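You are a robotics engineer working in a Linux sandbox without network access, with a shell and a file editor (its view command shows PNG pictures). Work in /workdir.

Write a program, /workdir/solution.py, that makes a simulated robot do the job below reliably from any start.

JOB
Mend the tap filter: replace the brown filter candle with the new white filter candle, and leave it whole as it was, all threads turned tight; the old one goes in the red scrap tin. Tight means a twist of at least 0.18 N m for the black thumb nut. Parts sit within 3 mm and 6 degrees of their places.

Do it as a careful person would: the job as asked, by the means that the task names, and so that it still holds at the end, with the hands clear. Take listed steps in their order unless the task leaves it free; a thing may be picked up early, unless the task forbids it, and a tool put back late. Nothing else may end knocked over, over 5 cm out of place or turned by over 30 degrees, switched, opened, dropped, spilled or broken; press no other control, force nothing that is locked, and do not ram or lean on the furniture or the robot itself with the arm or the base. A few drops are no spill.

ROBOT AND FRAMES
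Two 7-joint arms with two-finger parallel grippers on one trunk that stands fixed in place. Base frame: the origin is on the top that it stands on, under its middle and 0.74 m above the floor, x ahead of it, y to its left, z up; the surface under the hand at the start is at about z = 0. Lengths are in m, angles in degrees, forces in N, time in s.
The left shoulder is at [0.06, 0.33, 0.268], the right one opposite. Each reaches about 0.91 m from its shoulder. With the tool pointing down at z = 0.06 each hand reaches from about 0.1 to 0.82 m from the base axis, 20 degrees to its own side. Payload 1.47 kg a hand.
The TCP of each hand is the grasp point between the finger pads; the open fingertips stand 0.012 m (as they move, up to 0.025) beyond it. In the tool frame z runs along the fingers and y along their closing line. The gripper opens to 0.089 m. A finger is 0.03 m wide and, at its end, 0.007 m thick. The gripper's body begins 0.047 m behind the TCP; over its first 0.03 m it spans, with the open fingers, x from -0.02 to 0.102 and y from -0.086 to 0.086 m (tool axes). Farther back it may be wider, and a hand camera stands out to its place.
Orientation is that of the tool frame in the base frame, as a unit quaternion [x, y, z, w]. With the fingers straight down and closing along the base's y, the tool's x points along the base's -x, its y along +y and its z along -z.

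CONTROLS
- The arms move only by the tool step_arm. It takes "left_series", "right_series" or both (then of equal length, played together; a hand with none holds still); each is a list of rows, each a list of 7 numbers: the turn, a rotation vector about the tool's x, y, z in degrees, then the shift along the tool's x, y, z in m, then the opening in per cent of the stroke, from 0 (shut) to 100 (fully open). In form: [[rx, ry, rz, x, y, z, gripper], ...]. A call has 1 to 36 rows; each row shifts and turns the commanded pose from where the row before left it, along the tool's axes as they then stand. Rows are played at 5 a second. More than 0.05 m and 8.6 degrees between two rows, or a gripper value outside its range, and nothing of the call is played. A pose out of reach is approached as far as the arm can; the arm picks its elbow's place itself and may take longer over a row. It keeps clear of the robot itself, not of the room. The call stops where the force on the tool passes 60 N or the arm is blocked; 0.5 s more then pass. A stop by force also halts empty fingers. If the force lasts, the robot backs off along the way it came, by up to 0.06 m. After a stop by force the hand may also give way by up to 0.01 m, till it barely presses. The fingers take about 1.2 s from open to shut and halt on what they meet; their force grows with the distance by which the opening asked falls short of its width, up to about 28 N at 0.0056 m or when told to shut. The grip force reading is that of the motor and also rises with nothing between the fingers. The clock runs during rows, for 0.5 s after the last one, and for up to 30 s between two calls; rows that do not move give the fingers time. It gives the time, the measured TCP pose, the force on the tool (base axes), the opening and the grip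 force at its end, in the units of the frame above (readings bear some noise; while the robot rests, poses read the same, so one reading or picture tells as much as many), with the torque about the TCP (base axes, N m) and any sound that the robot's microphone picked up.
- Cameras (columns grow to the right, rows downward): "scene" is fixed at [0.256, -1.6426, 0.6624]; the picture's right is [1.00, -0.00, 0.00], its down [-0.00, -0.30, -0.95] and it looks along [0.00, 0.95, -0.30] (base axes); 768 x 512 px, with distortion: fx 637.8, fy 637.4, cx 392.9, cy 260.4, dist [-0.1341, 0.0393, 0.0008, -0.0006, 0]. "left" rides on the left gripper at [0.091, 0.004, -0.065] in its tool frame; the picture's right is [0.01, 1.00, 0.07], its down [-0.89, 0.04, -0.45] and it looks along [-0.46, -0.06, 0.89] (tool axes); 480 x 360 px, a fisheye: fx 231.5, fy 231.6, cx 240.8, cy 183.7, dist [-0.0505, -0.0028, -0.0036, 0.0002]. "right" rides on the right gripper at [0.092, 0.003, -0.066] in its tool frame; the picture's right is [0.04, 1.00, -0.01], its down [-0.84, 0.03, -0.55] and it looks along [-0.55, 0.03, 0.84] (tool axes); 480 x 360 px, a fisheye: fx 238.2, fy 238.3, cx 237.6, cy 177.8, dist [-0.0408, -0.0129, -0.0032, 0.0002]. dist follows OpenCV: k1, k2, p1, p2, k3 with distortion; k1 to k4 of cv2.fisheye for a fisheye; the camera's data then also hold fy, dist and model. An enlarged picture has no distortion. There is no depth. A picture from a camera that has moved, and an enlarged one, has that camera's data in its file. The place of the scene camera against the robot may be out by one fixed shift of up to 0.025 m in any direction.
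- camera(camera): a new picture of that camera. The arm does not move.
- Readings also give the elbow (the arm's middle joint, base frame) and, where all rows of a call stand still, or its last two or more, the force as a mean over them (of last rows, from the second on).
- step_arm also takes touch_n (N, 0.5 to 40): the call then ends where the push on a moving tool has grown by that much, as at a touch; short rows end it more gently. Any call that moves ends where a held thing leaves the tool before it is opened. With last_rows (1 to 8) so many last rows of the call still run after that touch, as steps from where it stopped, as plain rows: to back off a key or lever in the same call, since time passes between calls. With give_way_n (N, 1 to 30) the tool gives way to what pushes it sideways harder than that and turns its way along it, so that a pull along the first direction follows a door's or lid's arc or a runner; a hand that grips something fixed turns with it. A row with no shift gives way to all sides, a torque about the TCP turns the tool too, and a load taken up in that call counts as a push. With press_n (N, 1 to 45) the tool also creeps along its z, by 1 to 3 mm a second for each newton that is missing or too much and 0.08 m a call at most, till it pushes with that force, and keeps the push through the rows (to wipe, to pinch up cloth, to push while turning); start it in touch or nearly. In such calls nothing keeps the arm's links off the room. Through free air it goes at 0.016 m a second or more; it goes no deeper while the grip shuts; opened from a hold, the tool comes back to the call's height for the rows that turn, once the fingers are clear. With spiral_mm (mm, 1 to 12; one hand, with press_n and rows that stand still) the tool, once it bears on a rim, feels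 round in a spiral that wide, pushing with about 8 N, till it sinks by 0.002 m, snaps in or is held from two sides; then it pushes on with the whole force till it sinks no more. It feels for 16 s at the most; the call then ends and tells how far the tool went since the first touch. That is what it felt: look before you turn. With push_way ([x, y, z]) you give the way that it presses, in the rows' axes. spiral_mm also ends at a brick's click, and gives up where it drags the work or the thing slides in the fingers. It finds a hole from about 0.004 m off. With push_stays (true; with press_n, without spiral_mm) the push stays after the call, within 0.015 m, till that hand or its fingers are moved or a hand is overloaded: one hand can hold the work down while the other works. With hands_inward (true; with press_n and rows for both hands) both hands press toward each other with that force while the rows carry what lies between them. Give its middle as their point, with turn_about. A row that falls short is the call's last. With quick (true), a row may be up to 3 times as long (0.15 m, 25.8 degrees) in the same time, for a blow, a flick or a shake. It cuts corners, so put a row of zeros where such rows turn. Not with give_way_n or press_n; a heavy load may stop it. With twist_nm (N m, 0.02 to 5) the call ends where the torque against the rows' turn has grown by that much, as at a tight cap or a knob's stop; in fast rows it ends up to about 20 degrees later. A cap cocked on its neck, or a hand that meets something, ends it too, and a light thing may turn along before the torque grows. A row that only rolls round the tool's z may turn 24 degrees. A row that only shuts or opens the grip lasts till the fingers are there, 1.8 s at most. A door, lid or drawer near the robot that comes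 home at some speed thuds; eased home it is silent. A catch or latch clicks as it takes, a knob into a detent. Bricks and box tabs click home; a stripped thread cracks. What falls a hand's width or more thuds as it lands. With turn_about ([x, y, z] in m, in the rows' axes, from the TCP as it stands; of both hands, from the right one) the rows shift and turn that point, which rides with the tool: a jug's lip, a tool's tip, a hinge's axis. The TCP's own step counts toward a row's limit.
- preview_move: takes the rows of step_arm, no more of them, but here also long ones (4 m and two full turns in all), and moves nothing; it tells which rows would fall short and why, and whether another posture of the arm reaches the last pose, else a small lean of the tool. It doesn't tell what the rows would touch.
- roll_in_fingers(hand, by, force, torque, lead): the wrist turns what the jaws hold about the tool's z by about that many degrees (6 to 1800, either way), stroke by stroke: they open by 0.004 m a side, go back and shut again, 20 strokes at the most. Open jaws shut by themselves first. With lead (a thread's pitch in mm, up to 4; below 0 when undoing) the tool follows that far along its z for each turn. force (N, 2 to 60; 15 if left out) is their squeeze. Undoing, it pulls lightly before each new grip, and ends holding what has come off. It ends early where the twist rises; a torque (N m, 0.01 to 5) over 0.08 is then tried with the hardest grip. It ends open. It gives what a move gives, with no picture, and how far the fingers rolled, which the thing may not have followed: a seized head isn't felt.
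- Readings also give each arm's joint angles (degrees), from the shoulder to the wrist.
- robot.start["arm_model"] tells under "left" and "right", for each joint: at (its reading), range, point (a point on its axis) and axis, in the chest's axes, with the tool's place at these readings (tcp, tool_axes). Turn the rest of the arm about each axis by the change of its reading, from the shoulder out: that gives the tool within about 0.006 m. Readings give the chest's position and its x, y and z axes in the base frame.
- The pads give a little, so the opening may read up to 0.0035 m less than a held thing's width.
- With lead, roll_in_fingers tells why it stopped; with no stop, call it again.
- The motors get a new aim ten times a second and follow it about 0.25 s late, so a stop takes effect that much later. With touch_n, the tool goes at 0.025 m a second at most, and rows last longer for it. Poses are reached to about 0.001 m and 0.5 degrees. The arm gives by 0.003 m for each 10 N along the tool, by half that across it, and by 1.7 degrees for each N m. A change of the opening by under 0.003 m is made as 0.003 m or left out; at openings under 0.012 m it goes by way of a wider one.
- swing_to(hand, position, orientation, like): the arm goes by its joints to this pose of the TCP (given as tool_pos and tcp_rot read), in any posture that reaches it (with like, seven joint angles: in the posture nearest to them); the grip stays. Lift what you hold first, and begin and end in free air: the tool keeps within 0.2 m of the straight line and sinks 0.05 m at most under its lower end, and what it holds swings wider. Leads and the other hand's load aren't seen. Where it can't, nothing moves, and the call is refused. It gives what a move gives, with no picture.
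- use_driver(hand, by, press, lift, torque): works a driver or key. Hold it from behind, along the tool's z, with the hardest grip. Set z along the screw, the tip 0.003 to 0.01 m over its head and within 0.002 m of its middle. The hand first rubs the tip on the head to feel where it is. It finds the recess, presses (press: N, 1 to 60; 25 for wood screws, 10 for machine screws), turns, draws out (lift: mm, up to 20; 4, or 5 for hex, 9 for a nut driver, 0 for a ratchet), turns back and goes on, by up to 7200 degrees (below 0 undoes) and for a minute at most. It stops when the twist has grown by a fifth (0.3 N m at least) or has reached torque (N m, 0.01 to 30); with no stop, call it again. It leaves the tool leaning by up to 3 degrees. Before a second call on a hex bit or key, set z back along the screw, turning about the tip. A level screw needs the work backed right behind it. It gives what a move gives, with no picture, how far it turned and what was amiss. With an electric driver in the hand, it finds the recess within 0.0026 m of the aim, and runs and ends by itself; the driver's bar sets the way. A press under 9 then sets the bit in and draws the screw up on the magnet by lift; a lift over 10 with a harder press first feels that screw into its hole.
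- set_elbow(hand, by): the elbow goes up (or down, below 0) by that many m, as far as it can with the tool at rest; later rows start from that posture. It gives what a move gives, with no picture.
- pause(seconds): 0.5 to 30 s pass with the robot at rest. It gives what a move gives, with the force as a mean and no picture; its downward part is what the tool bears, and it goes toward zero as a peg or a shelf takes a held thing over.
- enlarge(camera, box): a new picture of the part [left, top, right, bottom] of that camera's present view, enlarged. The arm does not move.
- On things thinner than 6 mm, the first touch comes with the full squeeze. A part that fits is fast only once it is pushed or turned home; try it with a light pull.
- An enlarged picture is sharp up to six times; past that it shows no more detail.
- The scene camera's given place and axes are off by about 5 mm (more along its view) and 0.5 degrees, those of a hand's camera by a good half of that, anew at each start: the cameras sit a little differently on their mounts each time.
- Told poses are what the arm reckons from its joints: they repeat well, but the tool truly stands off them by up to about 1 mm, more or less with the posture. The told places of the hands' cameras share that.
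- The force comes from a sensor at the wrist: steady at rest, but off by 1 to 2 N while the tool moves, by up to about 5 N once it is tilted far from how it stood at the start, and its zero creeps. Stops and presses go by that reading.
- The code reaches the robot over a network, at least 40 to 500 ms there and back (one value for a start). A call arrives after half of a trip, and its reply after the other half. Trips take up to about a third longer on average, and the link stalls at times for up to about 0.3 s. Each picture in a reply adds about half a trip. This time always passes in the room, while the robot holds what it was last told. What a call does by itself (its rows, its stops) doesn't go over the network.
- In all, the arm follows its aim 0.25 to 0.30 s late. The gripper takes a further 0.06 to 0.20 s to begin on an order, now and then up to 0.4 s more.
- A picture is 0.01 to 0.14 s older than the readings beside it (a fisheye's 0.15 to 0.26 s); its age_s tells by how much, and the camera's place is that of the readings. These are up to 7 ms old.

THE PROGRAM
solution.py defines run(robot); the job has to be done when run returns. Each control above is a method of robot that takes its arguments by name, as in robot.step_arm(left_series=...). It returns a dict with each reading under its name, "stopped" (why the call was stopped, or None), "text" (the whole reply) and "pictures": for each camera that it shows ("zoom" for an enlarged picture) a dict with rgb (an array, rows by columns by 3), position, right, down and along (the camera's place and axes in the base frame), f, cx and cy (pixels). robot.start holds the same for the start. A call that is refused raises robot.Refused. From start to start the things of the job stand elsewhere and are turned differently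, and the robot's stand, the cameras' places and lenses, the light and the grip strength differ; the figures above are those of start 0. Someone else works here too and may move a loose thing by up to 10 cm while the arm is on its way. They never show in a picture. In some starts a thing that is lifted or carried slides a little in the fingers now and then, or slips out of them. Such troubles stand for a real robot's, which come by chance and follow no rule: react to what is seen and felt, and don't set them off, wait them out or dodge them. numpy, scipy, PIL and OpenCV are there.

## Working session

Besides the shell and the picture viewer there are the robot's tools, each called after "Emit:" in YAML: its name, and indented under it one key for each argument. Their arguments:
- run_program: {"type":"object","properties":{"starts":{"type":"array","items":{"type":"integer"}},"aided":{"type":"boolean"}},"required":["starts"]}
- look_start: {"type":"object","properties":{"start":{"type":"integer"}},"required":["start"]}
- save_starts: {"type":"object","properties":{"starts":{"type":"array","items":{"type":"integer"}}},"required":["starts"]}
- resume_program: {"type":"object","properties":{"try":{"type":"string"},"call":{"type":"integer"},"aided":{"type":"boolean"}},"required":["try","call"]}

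Start 0 reads:
clock: 0.0
left_tool_pos: [0.3179, -0.0375, 0.4031]
left_tcp_rot: [0.0, 1.0, -0.001, 0.001]
left_force: [0.0, 0.0, 0.0]
left_wrist_torque: [0.0, 0.0, 0.0]
left_grip_width: 0.0888
left_finger_force: 0.1
left_joint angles: [53.7, -3.9, 1.1, 92.5, 0.0, 91.3, -125.2]
left_elbow: [0.078, 0.303, 0.5641]
right_tool_pos: [0.3704, -0.4062, 0.4078]
right_tcp_rot: [0.0, 1.0, -0.001, 0.0]
right_force: [0.0, 0.0, 0.0]
right_wrist_torque: [0.0, 0.0, 0.0]
right_grip_width: 0.0888
right_finger_force: 0.0
right_joint angles: [-55.7, -33.5, 27.1, 113.2, 14.6, 97.0, 149.3]
right_elbow: [0.0111, -0.2151, 0.5381]
chest position: [0.0001, -0.0, 0.2678]
chest axes: [[1.0, -0.0001, 0.0], [0.0001, 1.0, 0.0], [0.0, 0.0, 1.0]]
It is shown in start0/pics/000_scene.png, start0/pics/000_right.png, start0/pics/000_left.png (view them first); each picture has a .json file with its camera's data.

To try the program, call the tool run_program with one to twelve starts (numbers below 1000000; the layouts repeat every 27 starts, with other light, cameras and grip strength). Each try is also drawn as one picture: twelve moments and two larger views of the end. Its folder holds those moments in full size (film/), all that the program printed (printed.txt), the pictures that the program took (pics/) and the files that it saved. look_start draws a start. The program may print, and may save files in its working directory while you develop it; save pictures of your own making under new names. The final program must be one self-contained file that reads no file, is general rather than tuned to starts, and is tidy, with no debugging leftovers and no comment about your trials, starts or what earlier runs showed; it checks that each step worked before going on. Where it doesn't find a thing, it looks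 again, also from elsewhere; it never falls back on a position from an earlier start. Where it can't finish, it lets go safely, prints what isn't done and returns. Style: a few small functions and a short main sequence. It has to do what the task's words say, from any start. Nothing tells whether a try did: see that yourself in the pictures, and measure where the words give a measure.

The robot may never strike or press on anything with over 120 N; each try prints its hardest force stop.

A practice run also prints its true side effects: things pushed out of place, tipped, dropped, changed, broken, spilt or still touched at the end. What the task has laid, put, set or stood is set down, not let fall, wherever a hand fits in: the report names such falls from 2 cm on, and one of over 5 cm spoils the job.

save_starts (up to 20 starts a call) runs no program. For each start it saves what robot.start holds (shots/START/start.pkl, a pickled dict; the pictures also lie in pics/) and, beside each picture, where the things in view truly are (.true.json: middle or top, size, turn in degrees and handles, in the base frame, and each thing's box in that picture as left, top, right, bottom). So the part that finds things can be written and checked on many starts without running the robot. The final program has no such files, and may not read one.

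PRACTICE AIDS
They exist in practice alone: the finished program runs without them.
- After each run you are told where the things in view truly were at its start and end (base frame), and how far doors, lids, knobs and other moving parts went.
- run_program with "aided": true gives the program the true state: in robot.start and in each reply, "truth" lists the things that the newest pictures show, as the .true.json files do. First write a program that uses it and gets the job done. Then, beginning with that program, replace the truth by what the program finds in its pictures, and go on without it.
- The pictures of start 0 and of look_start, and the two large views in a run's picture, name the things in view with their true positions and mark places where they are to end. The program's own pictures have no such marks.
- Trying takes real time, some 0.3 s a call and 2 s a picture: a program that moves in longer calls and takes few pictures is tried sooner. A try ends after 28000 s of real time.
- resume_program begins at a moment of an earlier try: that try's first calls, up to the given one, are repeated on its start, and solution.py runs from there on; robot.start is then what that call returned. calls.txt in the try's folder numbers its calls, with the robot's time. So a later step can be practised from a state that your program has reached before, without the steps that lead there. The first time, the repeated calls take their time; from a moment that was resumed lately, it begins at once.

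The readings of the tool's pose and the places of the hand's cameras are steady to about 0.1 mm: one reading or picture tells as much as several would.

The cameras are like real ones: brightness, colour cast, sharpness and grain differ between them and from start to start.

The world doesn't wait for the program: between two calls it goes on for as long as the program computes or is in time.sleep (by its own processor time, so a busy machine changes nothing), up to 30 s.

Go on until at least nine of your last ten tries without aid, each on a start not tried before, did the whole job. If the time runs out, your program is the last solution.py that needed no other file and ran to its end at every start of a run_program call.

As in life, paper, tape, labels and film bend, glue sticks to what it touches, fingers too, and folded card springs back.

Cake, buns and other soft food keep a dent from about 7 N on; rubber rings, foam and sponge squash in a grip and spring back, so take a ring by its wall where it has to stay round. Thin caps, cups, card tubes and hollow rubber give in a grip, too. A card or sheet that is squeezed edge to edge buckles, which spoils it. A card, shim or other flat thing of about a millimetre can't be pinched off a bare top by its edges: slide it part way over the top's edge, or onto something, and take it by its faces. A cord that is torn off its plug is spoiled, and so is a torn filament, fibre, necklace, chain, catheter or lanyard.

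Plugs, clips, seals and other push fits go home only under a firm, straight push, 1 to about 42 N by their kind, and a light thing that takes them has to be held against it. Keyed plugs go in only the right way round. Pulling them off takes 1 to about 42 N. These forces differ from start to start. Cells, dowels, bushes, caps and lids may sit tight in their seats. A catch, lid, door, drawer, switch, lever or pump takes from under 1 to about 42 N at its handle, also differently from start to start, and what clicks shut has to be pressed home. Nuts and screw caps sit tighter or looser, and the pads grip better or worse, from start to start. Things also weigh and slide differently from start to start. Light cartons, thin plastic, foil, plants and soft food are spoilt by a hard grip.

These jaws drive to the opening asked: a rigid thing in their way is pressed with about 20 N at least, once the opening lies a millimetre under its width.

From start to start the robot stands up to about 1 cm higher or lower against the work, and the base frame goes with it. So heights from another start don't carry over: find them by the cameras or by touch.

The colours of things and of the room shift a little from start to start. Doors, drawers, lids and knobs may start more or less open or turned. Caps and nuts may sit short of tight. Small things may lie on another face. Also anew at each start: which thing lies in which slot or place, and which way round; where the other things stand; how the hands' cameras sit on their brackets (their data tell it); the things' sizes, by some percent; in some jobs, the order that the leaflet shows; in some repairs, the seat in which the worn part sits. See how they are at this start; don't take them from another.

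```bash
cd /workdir && ls -laR . | head -50 && cat start0/pics/*.json; nproc; free -g; python3 -c "import cv2, scipy, numpy; print(cv2.__version__, scipy.__version__, numpy.__version__)"
```

```text
.:
total 16
drwxr-xr-x  4 agent agent 4096 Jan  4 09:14 .
drwxr-xr-x 22 root  root  4096 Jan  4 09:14 ..
drwxr-xr-x  2 agent agent 4096 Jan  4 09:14 pics
drwxr-xr-x  3 agent agent 4096 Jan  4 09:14 start0

./pics:
total 8
drwxr-xr-x 2 agent agent 4096 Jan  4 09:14 .
drwxr-xr-x 4 agent agent 4096 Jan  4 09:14 ..

./start0:
total 12
drwxr-xr-x 3 agent agent 4096 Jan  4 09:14 .
drwxr-xr-x 4 agent agent 4096 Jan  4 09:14 ..
drwxr-xr-x 2 agent agent 4096 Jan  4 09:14 pics

./start0/pics:
total 1268
drwxr-xr-x 2 agent agent   4096 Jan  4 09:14 .
drwxr-xr-x 3 agent agent   4096 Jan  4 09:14 ..
-rw-r--r-- 1 agent agent    276 Jan  1  1970 000_left.json
-rw-r--r-- 1 agent agent 318367 Jan  1  1970 000_left.png
-rw-r--r-- 1 agent agent    276 Jan  1  1970 000_right.json
-rw-r--r-- 1 agent agent 294274 Jan  1  1970 000_right.png
-rw-r--r-- 1 agent agent    274 Jan  1  1970 000_scene.json
-rw-r--r-- 1 agent agent 660497 Jan  1  1970 000_scene.png
{"position": [0.2268, -0.0333, 0.468], "right": [-0.0073, 0.9972, -0.0737], "down": [0.8902, 0.04, 0.4538], "along": [0.4556, -0.0622, -0.8881], "f": 231.5, "cx": 240.8, "cy": 183.7, "fy": 231.6, "dist": [-0.0505, -0.0028, -0.0036, 0.0002], "model": "fisheye", "age_s": 0.189}{"position": [0.2794, -0.4034, 0.4726], "right": [-0.0392, 0.9992, 0.0075], "down": [0.8362, 0.0286, 0.5476], "along": [0.547, 0.0277, -0.8366], "f": 238.2, "cx": 237.6, "cy": 177.8, "fy": 238.3, "dist": [-0.0408, -0.0129, -0.0032, 0.0002], "model": "fisheye", "age_s": 0.191}{"position": [0.256, -1.6426, 0.6624], "right": [1.0, -0.0044, 0.0], "down": [-0.0013, -0.3007, -0.9537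], "along": [0.0042, 0.9537, -0.3007], "f": 637.8, "cx": 392.9, "cy": 260.4, "fy": 637.4, "dist": [-0.1341, 0.0393, 0.0008, -0.0006, 0], "model": "radial", "age_s": 0.042}2
               total        used        free      shared  buff/cache   available
Mem:               3           0           3           0           0           3
Swap:              0           0           0
4.12.0 1.16.1 2.3.5
```

View /workdir/start0/pics/000_scene.png

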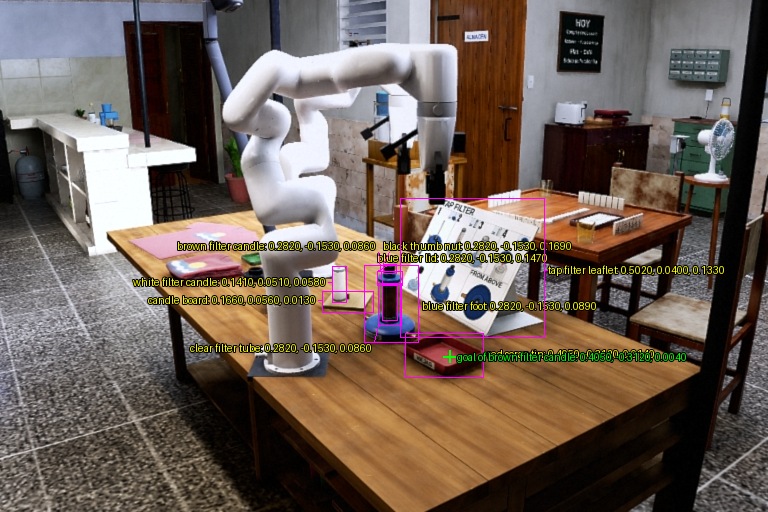

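View /workdir/start0/pics/000_right.png

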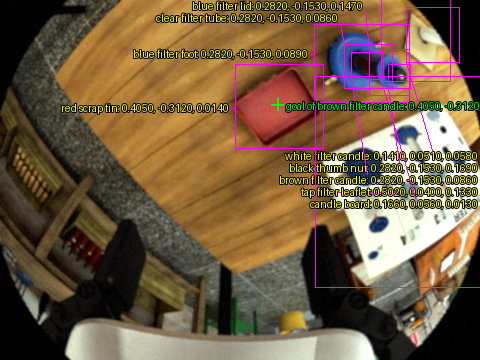

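View /workdir/start0/pics/000_left.png

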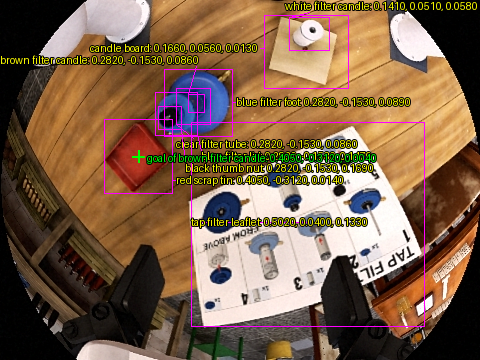

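Emit:
save_starts:
  starts: [0,1,2,3,4,5,6,7,8,9,10,11,12,13]

```text
shots/0: start.pkl, pics/000_scene.true.json, pics/000_right.true.json, pics/000_left.true.json
shots/1: start.pkl, pics/000_scene.true.json, pics/000_right.true.json, pics/000_left.true.json
shots/2: start.pkl, pics/000_scene.true.json, pics/000_right.true.json, pics/000_left.true.json
shots/3: start.pkl, pics/000_scene.true.json, pics/000_right.true.json, pics/000_left.true.json
shots/4: start.pkl, pics/000_scene.true.json, pics/000_right.true.json, pics/000_left.true.json
shots/5: start.pkl, pics/000_scene.true.json, pics/000_right.true.json, pics/000_left.true.json
shots/6: start.pkl, pics/000_scene.true.json, pics/000_right.true.json, pics/000_left.true.json
shots/7: start.pkl, pics/000_scene.true.json, pics/000_right.true.json, pics/000_left.true.json
shots/8: start.pkl, pics/000_scene.true.json, pics/000_right.true.json, pics/000_left.true.json
shots/9: start.pkl, pics/000_scene.true.json, pics/000_right.true.json, pics/000_left.true.json
shots/10: start.pkl, pics/000_scene.true.json, pics/000_right.true.json, pics/000_left.true.json
shots/11: start.pkl, pics/000_scene.true.json, pics/000_right.true.json, pics/000_left.true.json
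shots/12: start.pkl, pics/000_scene.true.json, pics/000_right.true.json, pics/000_left.true.json
shots/13: start.pkl, pics/000_scene.true.json, pics/000_right.true.json, pics/000_left.true.json
```

```bash
cd /workdir && ls -R shots | head -40; cat shots/0/pics/*scene*.true.json
```

```text
shots:
0
1
10
11
12
13
2
3
4
5
6
7
8
9

shots/0:
pics
start.pkl

shots/0/pics:
000_left.json
000_left.png
000_left.true.json
000_right.json
000_right.png
000_right.true.json
000_scene.json
000_scene.png
000_scene.true.json

shots/1:
pics
start.pkl

shots/1/pics:
000_left.json
000_left.png
000_left.true.json
000_right.json
{"time_s": 0.0, "things": [{"name": "blue filter foot", "centre": [0.282, -0.153, 0.089], "size": [0.183, 0.129, 0.179], "yaw": -46.0, "tilt": 0, "foot_top_z": [0.0, 0.179], "box": [364, 265, 418, 342]}, {"name": "white filter candle", "centre": [0.141, 0.051, 0.058], "size": [0.037, 0.035, 0.095], "yaw": -46.0, "tilt": 0, "foot_top_z": [0.011, 0.105], "box": [332, 266, 346, 302]}, {"name": "clear filter tube", "centre": [0.282, -0.153, 0.086], "size": [0.058, 0.055, 0.108], "yaw": -46.0, "tilt": 0, "foot_top_z": [0.032, 0.14], "box": [378, 283, 401, 325]}, {"name": "blue filter lid", "centre": [0.282, -0.153, 0.147], "size": [0.06, 0.057, 0.025], "yaw": -46.0, "tilt": 0, "foot_top_z": [0.135, 0.159], "box": [377, 271, 402, 285]}, {"name": "black thumb nut", "centre": [0.282, -0.153, 0.169], "size": [0.027, 0.026, 0.017], "yaw": -44.0, "tilt": 0, "foot_top_z": [0.161, 0.178], "box": [383, 264, 396, 273]}, {"name": "brown filter candle", "centre": [0.282, -0.153, 0.086], "size": [0.037, 0.035, 0.095], "yaw": -46.0, "tilt": 0, "foot_top_z": [0.039, 0.133], "box": [382, 284, 397, 320]}, {"name": "scrap", "top": [0.405, -0.312, 0.004], "size": [0.14, 0.112], "yaw": -52.0},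 {"name": "tap filter leaflet", "centre": [0.502, 0.04, 0.133], "size": [0.42, 0.193, 0.265], "yaw": -60.0, "tilt": 0, "foot_top_z": [0.0, 0.265], "box": [400, 198, 544, 337]}, {"name": "red scrap tin", "centre": [0.405, -0.312, 0.014], "size": [0.146, 0.118, 0.029], "yaw": -52.0, "tilt": 0, "foot_top_z": [0.0, 0.029], "box": [405, 333, 483, 377]}, {"name": "candle board", "centre": [0.166, 0.056, 0.013], "size": [0.118, 0.118, 0.027], "yaw": -11.0, "tilt": 0, "foot_top_z": [0.0, 0.027], "box": [322, 291, 373, 312]}]}
```

```bash
cd /workdir && cat > show_truth.py <<'E'
import json,glob,pickle,sys
import numpy as np
for s in sorted(int(d.split('/')[1]) for d in glob.glob('shots/*')):
    st=pickle.load(open(f'shots/{s}/start.pkl','rb'))
    print('==',s, st['left_tool_pos'], st['right_tool_pos'], st['left_tcp_rot'], st['right_tcp_rot'],st['pictures']['scene']['position'])
    th={}
    for c in ['scene','left','right']:
        for t in json.load(open(f'shots/{s}/pics/000_{c}.true.json'))['things']: th[t['name']]=t
    for n,t in th.items():
        print('  %-22s'%n, t.get('centre',t.get('top')), t['size'], t['yaw'], t.get('tilt'), t.get('foot_top_z'), {k:v for k,v in t.items() if k not in ('name','centre','top','size','yaw','tilt','foot_top_z','box')})
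E
python3 show_truth.py; python3 -c "
import pickle
st=pickle.load(open('/workdir/shots/0/start.pkl','rb'))
for k,v in st.items():
    if k!='pictures': print(k,v)
print({k:v for k,v in st['pictures']['left'].items() if k!='rgb'})
"
```

```text
== 0 [0.3179, -0.0375, 0.4031] [0.3704, -0.4062, 0.4078] [0.0, 1.0, -0.001, 0.001] [0.0, 1.0, -0.001, 0.0] [ 0.256  -1.6426  0.6624]
  blue filter foot       [0.282, -0.153, 0.089] [0.183, 0.129, 0.179] -46.0 0 [0.0, 0.179] {}
  white filter candle    [0.141, 0.051, 0.058] [0.037, 0.035, 0.095] -46.0 0 [0.011, 0.105] {}
  clear filter tube      [0.282, -0.153, 0.086] [0.058, 0.055, 0.108] -46.0 0 [0.032, 0.14] {}
  blue filter lid        [0.282, -0.153, 0.147] [0.06, 0.057, 0.025] -46.0 0 [0.135, 0.159] {}
  black thumb nut        [0.282, -0.153, 0.169] [0.027, 0.026, 0.017] -44.0 0 [0.161, 0.178] {}
  brown filter candle    [0.282, -0.153, 0.086] [0.037, 0.035, 0.095] -46.0 0 [0.039, 0.133] {}
  scrap                  [0.405, -0.312, 0.004] [0.14, 0.112] -52.0 None None {}
  tap filter leaflet     [0.502, 0.04, 0.133] [0.42, 0.193, 0.265] -60.0 0 [0.0, 0.265] {}
  red scrap tin          [0.405, -0.312, 0.014] [0.146, 0.118, 0.029] -52.0 0 [0.0, 0.029] {}
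  candle board           [0.166, 0.056, 0.013] [0.118, 0.118, 0.027] -11.0 0 [0.0, 0.027] {}
== 1 [0.3711, 0.1256, 0.3607] [0.3921, -0.2454, 0.3201] [-0.001, 1.0, -0.001, 0.0] [0.0, 1.0, 0.0, 0.0] [-0.0471  0.321   0.847 ]
  blue filter foot       [0.293, -0.035, 0.074] [0.168, 0.119, 0.165] -111.0 0 [-0.008, 0.157] {}
  white filter candle    [0.295, 0.269, 0.045] [0.034, 0.032, 0.087] -171.0 0 [0.002, 0.089] {}
  clear filter tube      [0.293, -0.035, 0.071] [0.053, 0.051, 0.099] -111.0 0 [0.022, 0.121] {}
  blue filter lid        [0.293, -0.035, 0.127] [0.055, 0.053, 0.023] -111.0 0 [0.116, 0.138] {}
  black thumb nut        [0.293, -0.035, 0.146] [0.025, 0.024, 0.016] -111.0 0 [0.138, 0.154] {}
  brown filter candle    [0.293, -0.035, 0.071] [0.034, 0.032, 0.087] -111.0 0 [0.028, 0.115] {}
  scrap                  [0.308, -0.267, -0.004] [0.148, 0.11] -76.0 None None {}
  red scrap tin          [0.308, -0.267, 0.007] [0.155, 0.116, 0.03] -76.0 0 [-0.008, 0.022] {}
  tap filter leaflet     [0.595, -0.05, 0.125] [0.42, 0.193, 0.265] -85.0 0 [-0.008, 0.257] {}
  candle board           [0.314, 0.246, 0.004] [0.109, 0.109, 0.025] -66.0 0 [-0.008, 0.017] {}
== 2 [0.3885, 0.0507, 0.2995] [0.314, -0.2346, 0.4016] [-0.001, 1.0, 0.0, 0.001] [0.0, 1.0, 0.0, 0.0] [-0.1982  0.2552  0.8002]
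  blue filter foot       [0.25, -0.084, 0.083] [0.173, 0.122, 0.17] -152.0 0 [-0.001, 0.168] {}
  white filter candle    [0.168, 0.149, 0.054] [0.035, 0.033, 0.09] -161.0 0 [0.009, 0.098] {}
  clear filter tube      [0.25, -0.084, 0.08] [0.055, 0.052, 0.102] -152.0 0 [0.029, 0.131] {}
  blue filter lid        [0.25, -0.084, 0.138] [0.057, 0.054, 0.023] -152.0 0 [0.126, 0.149] {}
  black thumb nut        [0.25, -0.084, 0.157] [0.026, 0.024, 0.016] -152.0 0 [0.149, 0.166] {}
  brown filter candle    [0.25, -0.084, 0.08] [0.035, 0.033, 0.09] -152.0 0 [0.035, 0.125] {}
  scrap                  [0.218, -0.306, 0.003] [0.143, 0.105] -82.0 None None {}
  tap filter leaflet     [0.493, -0.106, 0.131] [0.42, 0.193, 0.265] -89.0 0 [-0.001, 0.264] {}
  candle board           [0.179, 0.113, 0.011] [0.112, 0.112, 0.025] -96.0 0 [-0.001, 0.024] {}
  red scrap tin          [0.218, -0.306, 0.015] [0.149, 0.112, 0.032] -82.0 0 [-0.001, 0.031] {}
== 3 [0.3878, 0.0544, 0.3022] [0.3378, -0.1978, 0.4279] [0.0, 1.0, 0.0, 0.0] [0.0, 1.0, -0.001, -0.001] [-0.1763  0.2756  0.8306]
  blue filter foot       [0.17, -0.036, 0.085] [0.176, 0.124, 0.172] -132.0 0 [-0.001, 0.171] {}
  white filter candle    [0.238, 0.215, 0.054] [0.036, 0.034, 0.091] -100.0 0 [0.009, 0.1] {}
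  clear filter tube      [0.17, -0.036, 0.081] [0.056, 0.053, 0.103] -132.0 0 [0.03, 0.133] {}
  blue filter lid        [0.17, -0.036, 0.14] [0.058, 0.055, 0.024] -132.0 0 [0.128, 0.152] {}
  black thumb nut        [0.17, -0.036, 0.16] [0.026, 0.025, 0.017] -132.0 0 [0.152, 0.168] {}
  brown filter candle    [0.17, -0.036, 0.081] [0.036, 0.034, 0.091] -132.0 0 [0.036, 0.127] {}
  scrap                  [0.204, -0.252, 0.003] [0.14, 0.109] -66.0 None None {}
  tap filter leaflet     [0.531, -0.036, 0.131] [0.42, 0.193, 0.265] -85.0 0 [-0.001, 0.264] {}
  candle board           [0.219, 0.19, 0.012] [0.114, 0.114, 0.026] -79.0 0 [-0.001, 0.024] {}
  red scrap tin          [0.204, -0.252, 0.014] [0.146, 0.115, 0.031] -66.0 0 [-0.001, 0.03] {}
== 4 [0.3871, -0.0602, 0.3287] [0.367, -0.511, 0.4131] [0.0, 1.0, 0.0, 0.0] [0.0, 1.0, 0.0, 0.0] [ 0.2296 -1.2123  0.9059]
  blue filter foot       [0.386, -0.273, 0.08] [0.181, 0.128, 0.177] -39.0 0 [-0.009, 0.168] {}
  white filter candle    [0.235, -0.096, 0.049] [0.037, 0.035, 0.094] -12.0 0 [0.002, 0.095] {}
  clear filter tube      [0.386, -0.273, 0.076] [0.057, 0.055, 0.106] -39.0 0 [0.023, 0.129] {}
  blue filter lid        [0.386, -0.273, 0.136] [0.06, 0.057, 0.024] -39.0 0 [0.124, 0.149] {}
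  black thumb nut        [0.386, -0.273, 0.159] [0.027, 0.026, 0.017] -161.0 0 [0.151, 0.168] {}
  brown filter candle    [0.386, -0.273, 0.076] [0.037, 0.035, 0.094] -39.0 0 [0.029, 0.123] {}
  scrap                  [0.495, -0.43, -0.005] [0.154, 0.107] -45.0 None None {}
  tap filter leaflet     [0.588, -0.078, 0.124] [0.42, 0.193, 0.265] -65.0 0 [-0.009, 0.256] {}
  candle board           [0.269, -0.077, 0.004] [0.117, 0.117, 0.027] -62.0 0 [-0.009, 0.018] {}
  red scrap tin          [0.495, -0.43, 0.005] [0.16, 0.114, 0.028] -45.0 0 [-0.009, 0.019] {}
== 5 [0.3186, 0.034, 0.3664] [0.4191, -0.4494, 0.3615] [0.0, 1.0, 0.0, 0.0] [0.0, 1.0, 0.0, 0.0] [-0.7385  0.227   1.2715]
  blue filter foot       [0.308, -0.107, 0.083] [0.17, 0.12, 0.167] -16.0 0 [-0.001, 0.166] {}
  white filter candle    [0.158, 0.082, 0.053] [0.034, 0.033, 0.088] 28.0 0 [0.009, 0.098] {}
  clear filter tube      [0.308, -0.107, 0.08] [0.054, 0.051, 0.1] -16.0 0 [0.029, 0.13] {}
  blue filter lid        [0.308, -0.107, 0.136] [0.056, 0.053, 0.023] -16.0 0 [0.125, 0.148] {}
  black thumb nut        [0.308, -0.107, 0.157] [0.025, 0.024, 0.016] 175.0 0 [0.149, 0.166] {}
  brown filter candle    [0.308, -0.107, 0.08] [0.034, 0.033, 0.088] -16.0 0 [0.035, 0.124] {}
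  scrap                  [0.375, -0.329, 0.003] [0.143, 0.108] -64.0 None None {}
  tap filter leaflet     [0.543, 0.015, 0.132] [0.42, 0.193, 0.265] -56.0 0 [-0.001, 0.265] {}
  red scrap tin          [0.375, -0.329, 0.015] [0.148, 0.114, 0.03] -64.0 0 [-0.001, 0.03] {}
  candle board           [0.182, 0.079, 0.012] [0.11, 0.11, 0.025] -57.0 0 [-0.001, 0.024] {}
== 6 [0.4625, 0.0233, 0.3138] [0.3407, -0.3135, 0.3858] [0.001, 1.0, 0.0, 0.0] [0.0, 1.0, 0.0, 0.001] [-0.2199  0.2576  0.6996]
  blue filter foot       [0.207, -0.047, 0.075] [0.171, 0.121, 0.167] -31.0 0 [-0.008, 0.159] {}
  white filter candle    [0.192, 0.121, 0.046] [0.035, 0.033, 0.089] -178.0 0 [0.002, 0.09] {}
  clear filter tube      [0.207, -0.047, 0.072] [0.054, 0.052, 0.101] -31.0 0 [0.022, 0.122] {}
  blue filter lid        [0.207, -0.047, 0.129] [0.056, 0.054, 0.023] -31.0 0 [0.117, 0.141] {}
  black thumb nut        [0.207, -0.047, 0.149] [0.025, 0.024, 0.016] -31.0 0 [0.141, 0.157] {}
  brown filter candle    [0.207, -0.047, 0.072] [0.035, 0.033, 0.089] -31.0 0 [0.028, 0.116] {}
  scrap                  [0.3, -0.317, -0.004] [0.14, 0.102] -74.0 None None {}
  tap filter leaflet     [0.505, -0.038, 0.124] [0.42, 0.193, 0.265] -78.0 0 [-0.008, 0.257] {}
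  red scrap tin          [0.3, -0.317, 0.008] [0.145, 0.108, 0.032] -74.0 0 [-0.008, 0.024] {}
== 7 [0.3511, 0.1733, 0.4005] [0.3668, -0.1362, 0.3913] [0.0, 1.0, 0.0, 0.0] [0.0, 1.0, 0.0, 0.0] [ 1.1166 -0.2228  0.7827]
  blue filter foot       [0.51, 0.093, 0.08] [0.182, 0.128, 0.178] -2.0 0 [-0.009, 0.169] {}
  white filter candle    [0.322, -0.035, 0.049] [0.037, 0.035, 0.094] -107.0 0 [0.002, 0.096] {}
  clear filter tube      [0.51, 0.093, 0.077] [0.058, 0.055, 0.107] -2.0 0 [0.024, 0.131] {}
  blue filter lid        [0.51, 0.093, 0.137] [0.06, 0.057, 0.025] -2.0 0 [0.125, 0.15] {}
  black thumb nut        [0.51, 0.093, 0.16] [0.027, 0.026, 0.017] -10.0 0 [0.151, 0.168] {}
  brown filter candle    [0.51, 0.093, 0.077] [0.037, 0.035, 0.094] -2.0 0 [0.03, 0.124] {}
  scrap                  [0.786, 0.022, -0.004] [0.152, 0.105] 3.0 None None {}
  tap filter leaflet     [0.555, 0.32, 0.124] [0.42, 0.193, 0.265] 0.0 0 [-0.009, 0.257] {}
  candle board           [0.264, -0.018, 0.005] [0.118, 0.118, 0.027] 30.0 0 [-0.009, 0.018] {}
== 8 [0.3842, 0.0736, 0.3406] [0.3763, -0.2692, 0.3379] [0.002, 1.0, 0.0, 0.0] [0.001, 1.0, 0.001, -0.001] [-0.186  -0.1945  0.7139]
  blue filter foot       [0.434, -0.098, 0.08] [0.177, 0.125, 0.173] -84.0 0 [-0.007, 0.166] {}
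  white filter candle    [0.191, -0.056, 0.049] [0.036, 0.034, 0.092] 146.0 0 [0.004, 0.095] {}
  clear filter tube      [0.434, -0.098, 0.076] [0.056, 0.053, 0.104] -84.0 0 [0.024, 0.128] {}
  blue filter lid        [0.434, -0.098, 0.135] [0.058, 0.055, 0.024] -84.0 0 [0.123, 0.147] {}
  black thumb nut        [0.434, -0.098, 0.157] [0.026, 0.025, 0.017] -85.0 0 [0.148, 0.165] {}
  brown filter candle    [0.434, -0.098, 0.076] [0.036, 0.034, 0.092] -84.0 0 [0.031, 0.122] {}
  scrap                  [0.592, -0.308, -0.003] [0.154, 0.098] -46.0 None None {}
  tap filter leaflet     [0.633, 0.031, 0.126] [0.42, 0.193, 0.265] -32.0 0 [-0.007, 0.258] {}
  candle board           [0.244, -0.072, 0.006] [0.114, 0.114, 0.026] -49.0 0 [-0.007, 0.019] {}
  red scrap tin          [0.592, -0.308, 0.007] [0.16, 0.104, 0.029] -46.0 0 [-0.007, 0.022] {}
== 9 [0.3916, 0.0053, 0.3904] [0.3896, -0.4008, 0.3953] [-0.001, 1.0, -0.001, 0.001] [-0.001, 1.0, 0.0, -0.001] [ 0.6325 -0.7108  0.5749]
  blue filter foot       [0.299, -0.11, 0.076] [0.171, 0.121, 0.167] 18.0 0 [-0.007, 0.16] {}
  white filter candle    [0.112, 0.076, 0.047] [0.035, 0.033, 0.089] -28.0 0 [0.003, 0.091] {}
  clear filter tube      [0.299, -0.11, 0.073] [0.054, 0.052, 0.101] 18.0 0 [0.023, 0.124] {}
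  blue filter lid        [0.299, -0.11, 0.13] [0.056, 0.054, 0.023] 18.0 0 [0.119, 0.142] {}
  black thumb nut        [0.299, -0.11, 0.152] [0.025, 0.024, 0.016] -109.0 0 [0.144, 0.16] {}
  brown filter candle    [0.299, -0.11, 0.073] [0.035, 0.033, 0.089] 18.0 0 [0.029, 0.118] {}
  scrap                  [0.479, -0.23, -0.003] [0.135, 0.101] -60.0 None None {}
  tap filter leaflet     [0.508, 0.109, 0.125] [0.42, 0.193, 0.265] -34.0 0 [-0.007, 0.258] {}
  red scrap tin          [0.479, -0.23, 0.007] [0.141, 0.107, 0.029] -60.0 0 [-0.007, 0.022] {}
== 10 [0.3177, -0.0421, 0.394] [0.3427, -0.4304, 0.3945] [0.0, 1.0, 0.0, 0.0] [0.0, 1.0, 0.001, 0.0] [ 0.5098 -0.9539  0.7137]
  blue filter foot       [0.308, -0.293, 0.086] [0.176, 0.124, 0.172] -97.0 0 [0.0, 0.172] {}
  white filter candle    [0.283, -0.117, 0.056] [0.036, 0.034, 0.091] -75.0 0 [0.01, 0.101] {}
  clear filter tube      [0.308, -0.293, 0.083] [0.056, 0.053, 0.104] -97.0 0 [0.031, 0.134] {}
  blue filter lid        [0.308, -0.293, 0.141] [0.058, 0.055, 0.024] -97.0 0 [0.129, 0.153] {}
  black thumb nut        [0.308, -0.293, 0.162] [0.026, 0.025, 0.017] -126.0 0 [0.154, 0.171] {}
  brown filter candle    [0.308, -0.293, 0.083] [0.036, 0.034, 0.091] -97.0 0 [0.037, 0.128] {}
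  scrap                  [0.513, -0.463, 0.004] [0.155, 0.109] -18.0 None None {}
  candle board           [0.249, -0.089, 0.013] [0.114, 0.114, 0.026] -63.0 0 [0.0, 0.026] {}
  tap filter leaflet     [0.593, -0.049, 0.132] [0.42, 0.193, 0.265] -43.0 0 [0.0, 0.265] {}
  red scrap tin          [0.513, -0.463, 0.015] [0.162, 0.115, 0.031] -18.0 0 [0.0, 0.03] {}
== 11 [0.3858, 0.0678, 0.3288] [0.3091, -0.24, 0.4179] [0.0, 1.0, 0.0, 0.0] [0.0, 1.0, 0.001, -0.001] [-0.1196  0.268   0.8041]
  blue filter foot       [0.255, -0.049, 0.085] [0.178, 0.126, 0.174] -79.0 0 [-0.002, 0.172] {}
  white filter candle    [0.164, 0.148, 0.055] [0.036, 0.034, 0.092] -124.0 0 [0.009, 0.101] {}
  clear filter tube      [0.255, -0.049, 0.082] [0.056, 0.054, 0.105] -79.0 0 [0.03, 0.134] {}
  blue filter lid        [0.255, -0.049, 0.141] [0.059, 0.056, 0.024] -79.0 0 [0.129, 0.153] {}
  black thumb nut        [0.255, -0.049, 0.161] [0.026, 0.025, 0.017] -79.0 0 [0.153, 0.17] {}
  brown filter candle    [0.255, -0.049, 0.082] [0.036, 0.034, 0.092] -79.0 0 [0.036, 0.128] {}
  scrap                  [0.317, -0.227, 0.002] [0.142, 0.098] -71.0 None None {}
  tap filter leaflet     [0.531, 0.043, 0.131] [0.42, 0.193, 0.265] -74.0 0 [-0.002, 0.263] {}
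  candle board           [0.173, 0.201, 0.011] [0.115, 0.115, 0.026] -80.0 0 [-0.002, 0.024] {}
  red scrap tin          [0.317, -0.227, 0.014] [0.148, 0.103, 0.031] -71.0 0 [-0.002, 0.03] {}
== 12 [0.4305, 0.3445, 0.3499] [0.3188, -0.0289, 0.3795] [0.001, 1.0, 0.0, 0.001] [0.0, 1.0, 0.001, 0.001] [-0.1162 -0.1607  0.8474]
  blue filter foot       [0.356, 0.079, 0.078] [0.169, 0.119, 0.165] -144.0 0 [-0.005, 0.161] {}
  white filter candle    [0.466, 0.277, 0.049] [0.034, 0.033, 0.088] -176.0 0 [0.005, 0.093] {}
  clear filter tube      [0.356, 0.079, 0.075] [0.054, 0.051, 0.099] -144.0 0 [0.025, 0.124] {}
  blue filter lid        [0.356, 0.079, 0.131] [0.056, 0.053, 0.023] -144.0 0 [0.119, 0.142] {}
  black thumb nut        [0.356, 0.079, 0.152] [0.025, 0.024, 0.016] -2.0 0 [0.144, 0.16] {}
  brown filter candle    [0.356, 0.079, 0.075] [0.034, 0.033, 0.088] -144.0 0 [0.031, 0.118] {}
  scrap                  [0.144, -0.054, -0.001] [0.143, 0.102] -124.0 None None {}
  candle board           [0.445, 0.297, 0.008] [0.109, 0.109, 0.025] -115.0 0 [-0.005, 0.02] {}
  tap filter leaflet     [0.543, -0.054, 0.128] [0.42, 0.193, 0.265] -108.0 0 [-0.005, 0.26] {}
  red scrap tin          [0.144, -0.054, 0.01] [0.148, 0.108, 0.029] -124.0 0 [-0.005, 0.024] {}
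== 13 [0.346, 0.3069, 0.3489] [0.3858, -0.0669, 0.3301] [0.0, 1.0, 0.0, 0.0] [0.0, 1.0, -0.001, 0.0] [ 1.3496 -0.3106  0.8003]
  blue filter foot       [0.416, 0.108, 0.087] [0.179, 0.126, 0.175] -25.0 0 [0.0, 0.175] {}
  white filter candle    [0.174, 0.038, 0.056] [0.036, 0.034, 0.093] -8.0 0 [0.01, 0.103] {}
  clear filter tube      [0.416, 0.108, 0.084] [0.057, 0.054, 0.105] -25.0 0 [0.031, 0.136] {}
  blue filter lid        [0.416, 0.108, 0.143] [0.059, 0.056, 0.024] -25.0 0 [0.131, 0.155] {}
  black thumb nut        [0.416, 0.108, 0.166] [0.026, 0.025, 0.017] -140.0 0 [0.157, 0.174] {}
  brown filter candle    [0.416, 0.108, 0.084] [0.036, 0.034, 0.093] -25.0 0 [0.038, 0.13] {}
  scrap                  [0.653, 0.138, 0.004] [0.152, 0.101] 25.0 None None {}
  tap filter leaflet     [0.386, 0.39, 0.132] [0.42, 0.193, 0.265] 11.0 0 [0.0, 0.265] {}
  candle board           [0.211, 0.064, 0.013] [0.116, 0.116, 0.026] 9.0 0 [0.0, 0.026] {}
stopped None
text clock: 0.0
left_tool_pos: [0.3179, -0.0375, 0.4031]
left_tcp_rot: [0.0, 1.0, -0.001, 0.001]
left_force: [0.0, 0.0, 0.0]
left_wrist_torque: [0.0, 0.0, 0.0]
left_grip_width: 0.0888
left_finger_force: 0.1
left_joint angles: [53.7, -3.9, 1.1, 92.5, 0.0, 91.3, -125.2]
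left_elbow: [0.078, 0.303, 0.5641]
right_tool_pos: [0.3704, -0.4062, 0.4078]
right_tcp_rot: [0.0, 1.0, -0.001, 0.0]
right_force: [0.0, 0.0, 0.0]
right_wrist_torque: [0.0, 0.0, 0.0]
right_grip_width: 0.0888
right_finger_force: 0.0
right_joint angles: [-55.7, -33.5, 27.1, 113.2, 14.6, 97.0, 149.3]
right_elbow: [0.0111, -0.2151, 0.5381]
chest position: [0.0001, -0.0, 0.2678]
chest axes: [[1.0, -0.0001, 0.0], [0.0001, 1.0, 0.0], [0.0, 0.0, 1.0]]
clock 0.0
left_tool_pos [0.3179, -0.0375, 0.4031]
left_tcp_rot [0.0, 1.0, -0.001, 0.001]
left_force [0.0, 0.0, 0.0]
left_wrist_torque [0.0, 0.0, 0.0]
left_grip_width 0.0888
left_finger_force 0.1
left_joint angles [53.7, -3.9, 1.1, 92.5, 0.0, 91.3, -125.2]
left_elbow [0.078, 0.303, 0.5641]
right_tool_pos [0.3704, -0.4062, 0.4078]
right_tcp_rot [0.0, 1.0, -0.001, 0.0]
right_force [0.0, 0.0, 0.0]
right_wrist_torque [0.0, 0.0, 0.0]
right_grip_width 0.0888
right_finger_force 0.0
right_joint angles [-55.7, -33.5, 27.1, 113.2, 14.6, 97.0, 149.3]
right_elbow [0.0111, -0.2151, 0.5381]
chest position [0.0001, -0.0, 0.2678]
chest axes [[1.0, -0.0001, 0.0], [0.0001, 1.0, 0.0], [0.0, 0.0, 1.0]]
arm_model {'left': {'at': [53.75, -3.95, 1.13, 92.54, 0.05, 91.32, -125.16], 'range': [[-175.0, 175.0], [-116.0, 118.0], [-175.0, 175.0], [-3.0, 181.0], [-175.0, 175.0], [-95.0, 178.0], [-175.0, 175.0]], 'point': [[0.06, 0.33, 0.0], [0.06, 0.33, 0.0], [0.0481, 0.3463, 0.2923], [0.0782, 0.3034, 0.296], [0.274, 0.0249, 0.3819], [0.274, 0.0249, 0.3819], [0.3179, -0.0374, 0.285]], 'axis': [[0.0, 0.0, -1.0], [0.8064, 0.5914, 0.0], [0.0407, -0.0555, -0.9976], [0.8179, 0.5754, 0.0014], [-0.5752, 0.8177, -0.0246], [0.8179, 0.5754, 0.0005], [-0.0013, 0.001, 1.0]], 'slides': [False, False, False, False, False, False, False], 'tcp': [0.3181, -0.0375, 0.1352], 'tool_axes':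 [[-1.0, 0.0006, -0.0013], [0.0006, 1.0, -0.001], [0.0013, -0.001, -1.0]]}, 'right': {'at': [-55.69, -33.49, 27.12, 113.18, 14.64, 97.04, 149.28], 'range': [[-175.0, 175.0], [-116.0, 118.0], [-175.0, 175.0], [-3.0, 181.0], [-175.0, 175.0], [-95.0, 178.0], [-175.0, 175.0]], 'point': [[0.06, -0.33, 0.0], [0.06, -0.33, 0.0], [-0.0311, -0.1965, 0.2444], [0.0106, -0.2152, 0.2702], [0.3049, -0.3672, 0.3867], [0.3049, -0.3672, 0.3867], [0.3703, -0.4061, 0.2898]], 'axis': [[0.0, 0.0, 1.0], [0.826, 0.5636, 0.0], [-0.311, 0.4557, 0.834], [0.5209, 0.8157, -0.2515], [0.8532, -0.5069, 0.1231], [0.5108, 0.8597, -0.0008], [0.0, -0.0009, -1.0]], 'slides': [False, False, False, False, False, False, False], 'tcp': [0.3703, -0.4062, 0.14], 'tool_axes': [[-1.0, 0.0001, 0.0], [0.0001, 1.0, -0.0009], [0.0, -0.0009, -1.0]]}}
{'position': array([ 0.2268, -0.0333,  0.468 ]), 'right': array([-0.0073,  0.9972, -0.0737]), 'down': array([0.8902, 0.04  , 0.4538]), 'along': array([ 0.4556, -0.0622, -0.8881]), 'f': 231.5, 'cx': 240.8, 'cy': 183.7, 'fy': 231.6, 'dist': array([-0.0505, -0.0028, -0.0036,  0.0002]), 'model': 'fisheye', 'age_s': 0.189}
```

Emit:
save_starts:
  starts: [14,15,16,17,18,19,20,21,22,23,24,25,26]

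```text
shots/14: start.pkl, pics/000_scene.true.json, pics/000_right.true.json, pics/000_left.true.json
shots/15: start.pkl, pics/000_scene.true.json, pics/000_right.true.json, pics/000_left.true.json
shots/16: start.pkl, pics/000_scene.true.json, pics/000_right.true.json, pics/000_left.true.json
shots/17: start.pkl, pics/000_scene.true.json, pics/000_right.true.json, pics/000_left.true.json
shots/18: start.pkl, pics/000_scene.true.json, pics/000_right.true.json, pics/000_left.true.json
shots/19: start.pkl, pics/000_scene.true.json, pics/000_right.true.json, pics/000_left.true.json
shots/20: start.pkl, pics/000_scene.true.json, pics/000_right.true.json, pics/000_left.true.json
shots/21: start.pkl, pics/000_scene.true.json, pics/000_right.true.json, pics/000_left.true.json
shots/22: start.pkl, pics/000_scene.true.json, pics/000_right.true.json, pics/000_left.true.json
shots/23: start.pkl, pics/000_scene.true.json, pics/000_right.true.json, pics/000_left.true.json
shots/24: start.pkl, pics/000_scene.true.json, pics/000_right.true.json, pics/000_left.true.json
shots/25: start.pkl, pics/000_scene.true.json, pics/000_right.true.json, pics/000_left.true.json
shots/26: start.pkl, pics/000_scene.true.json, pics/000_right.true.json, pics/000_left.true.json
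```

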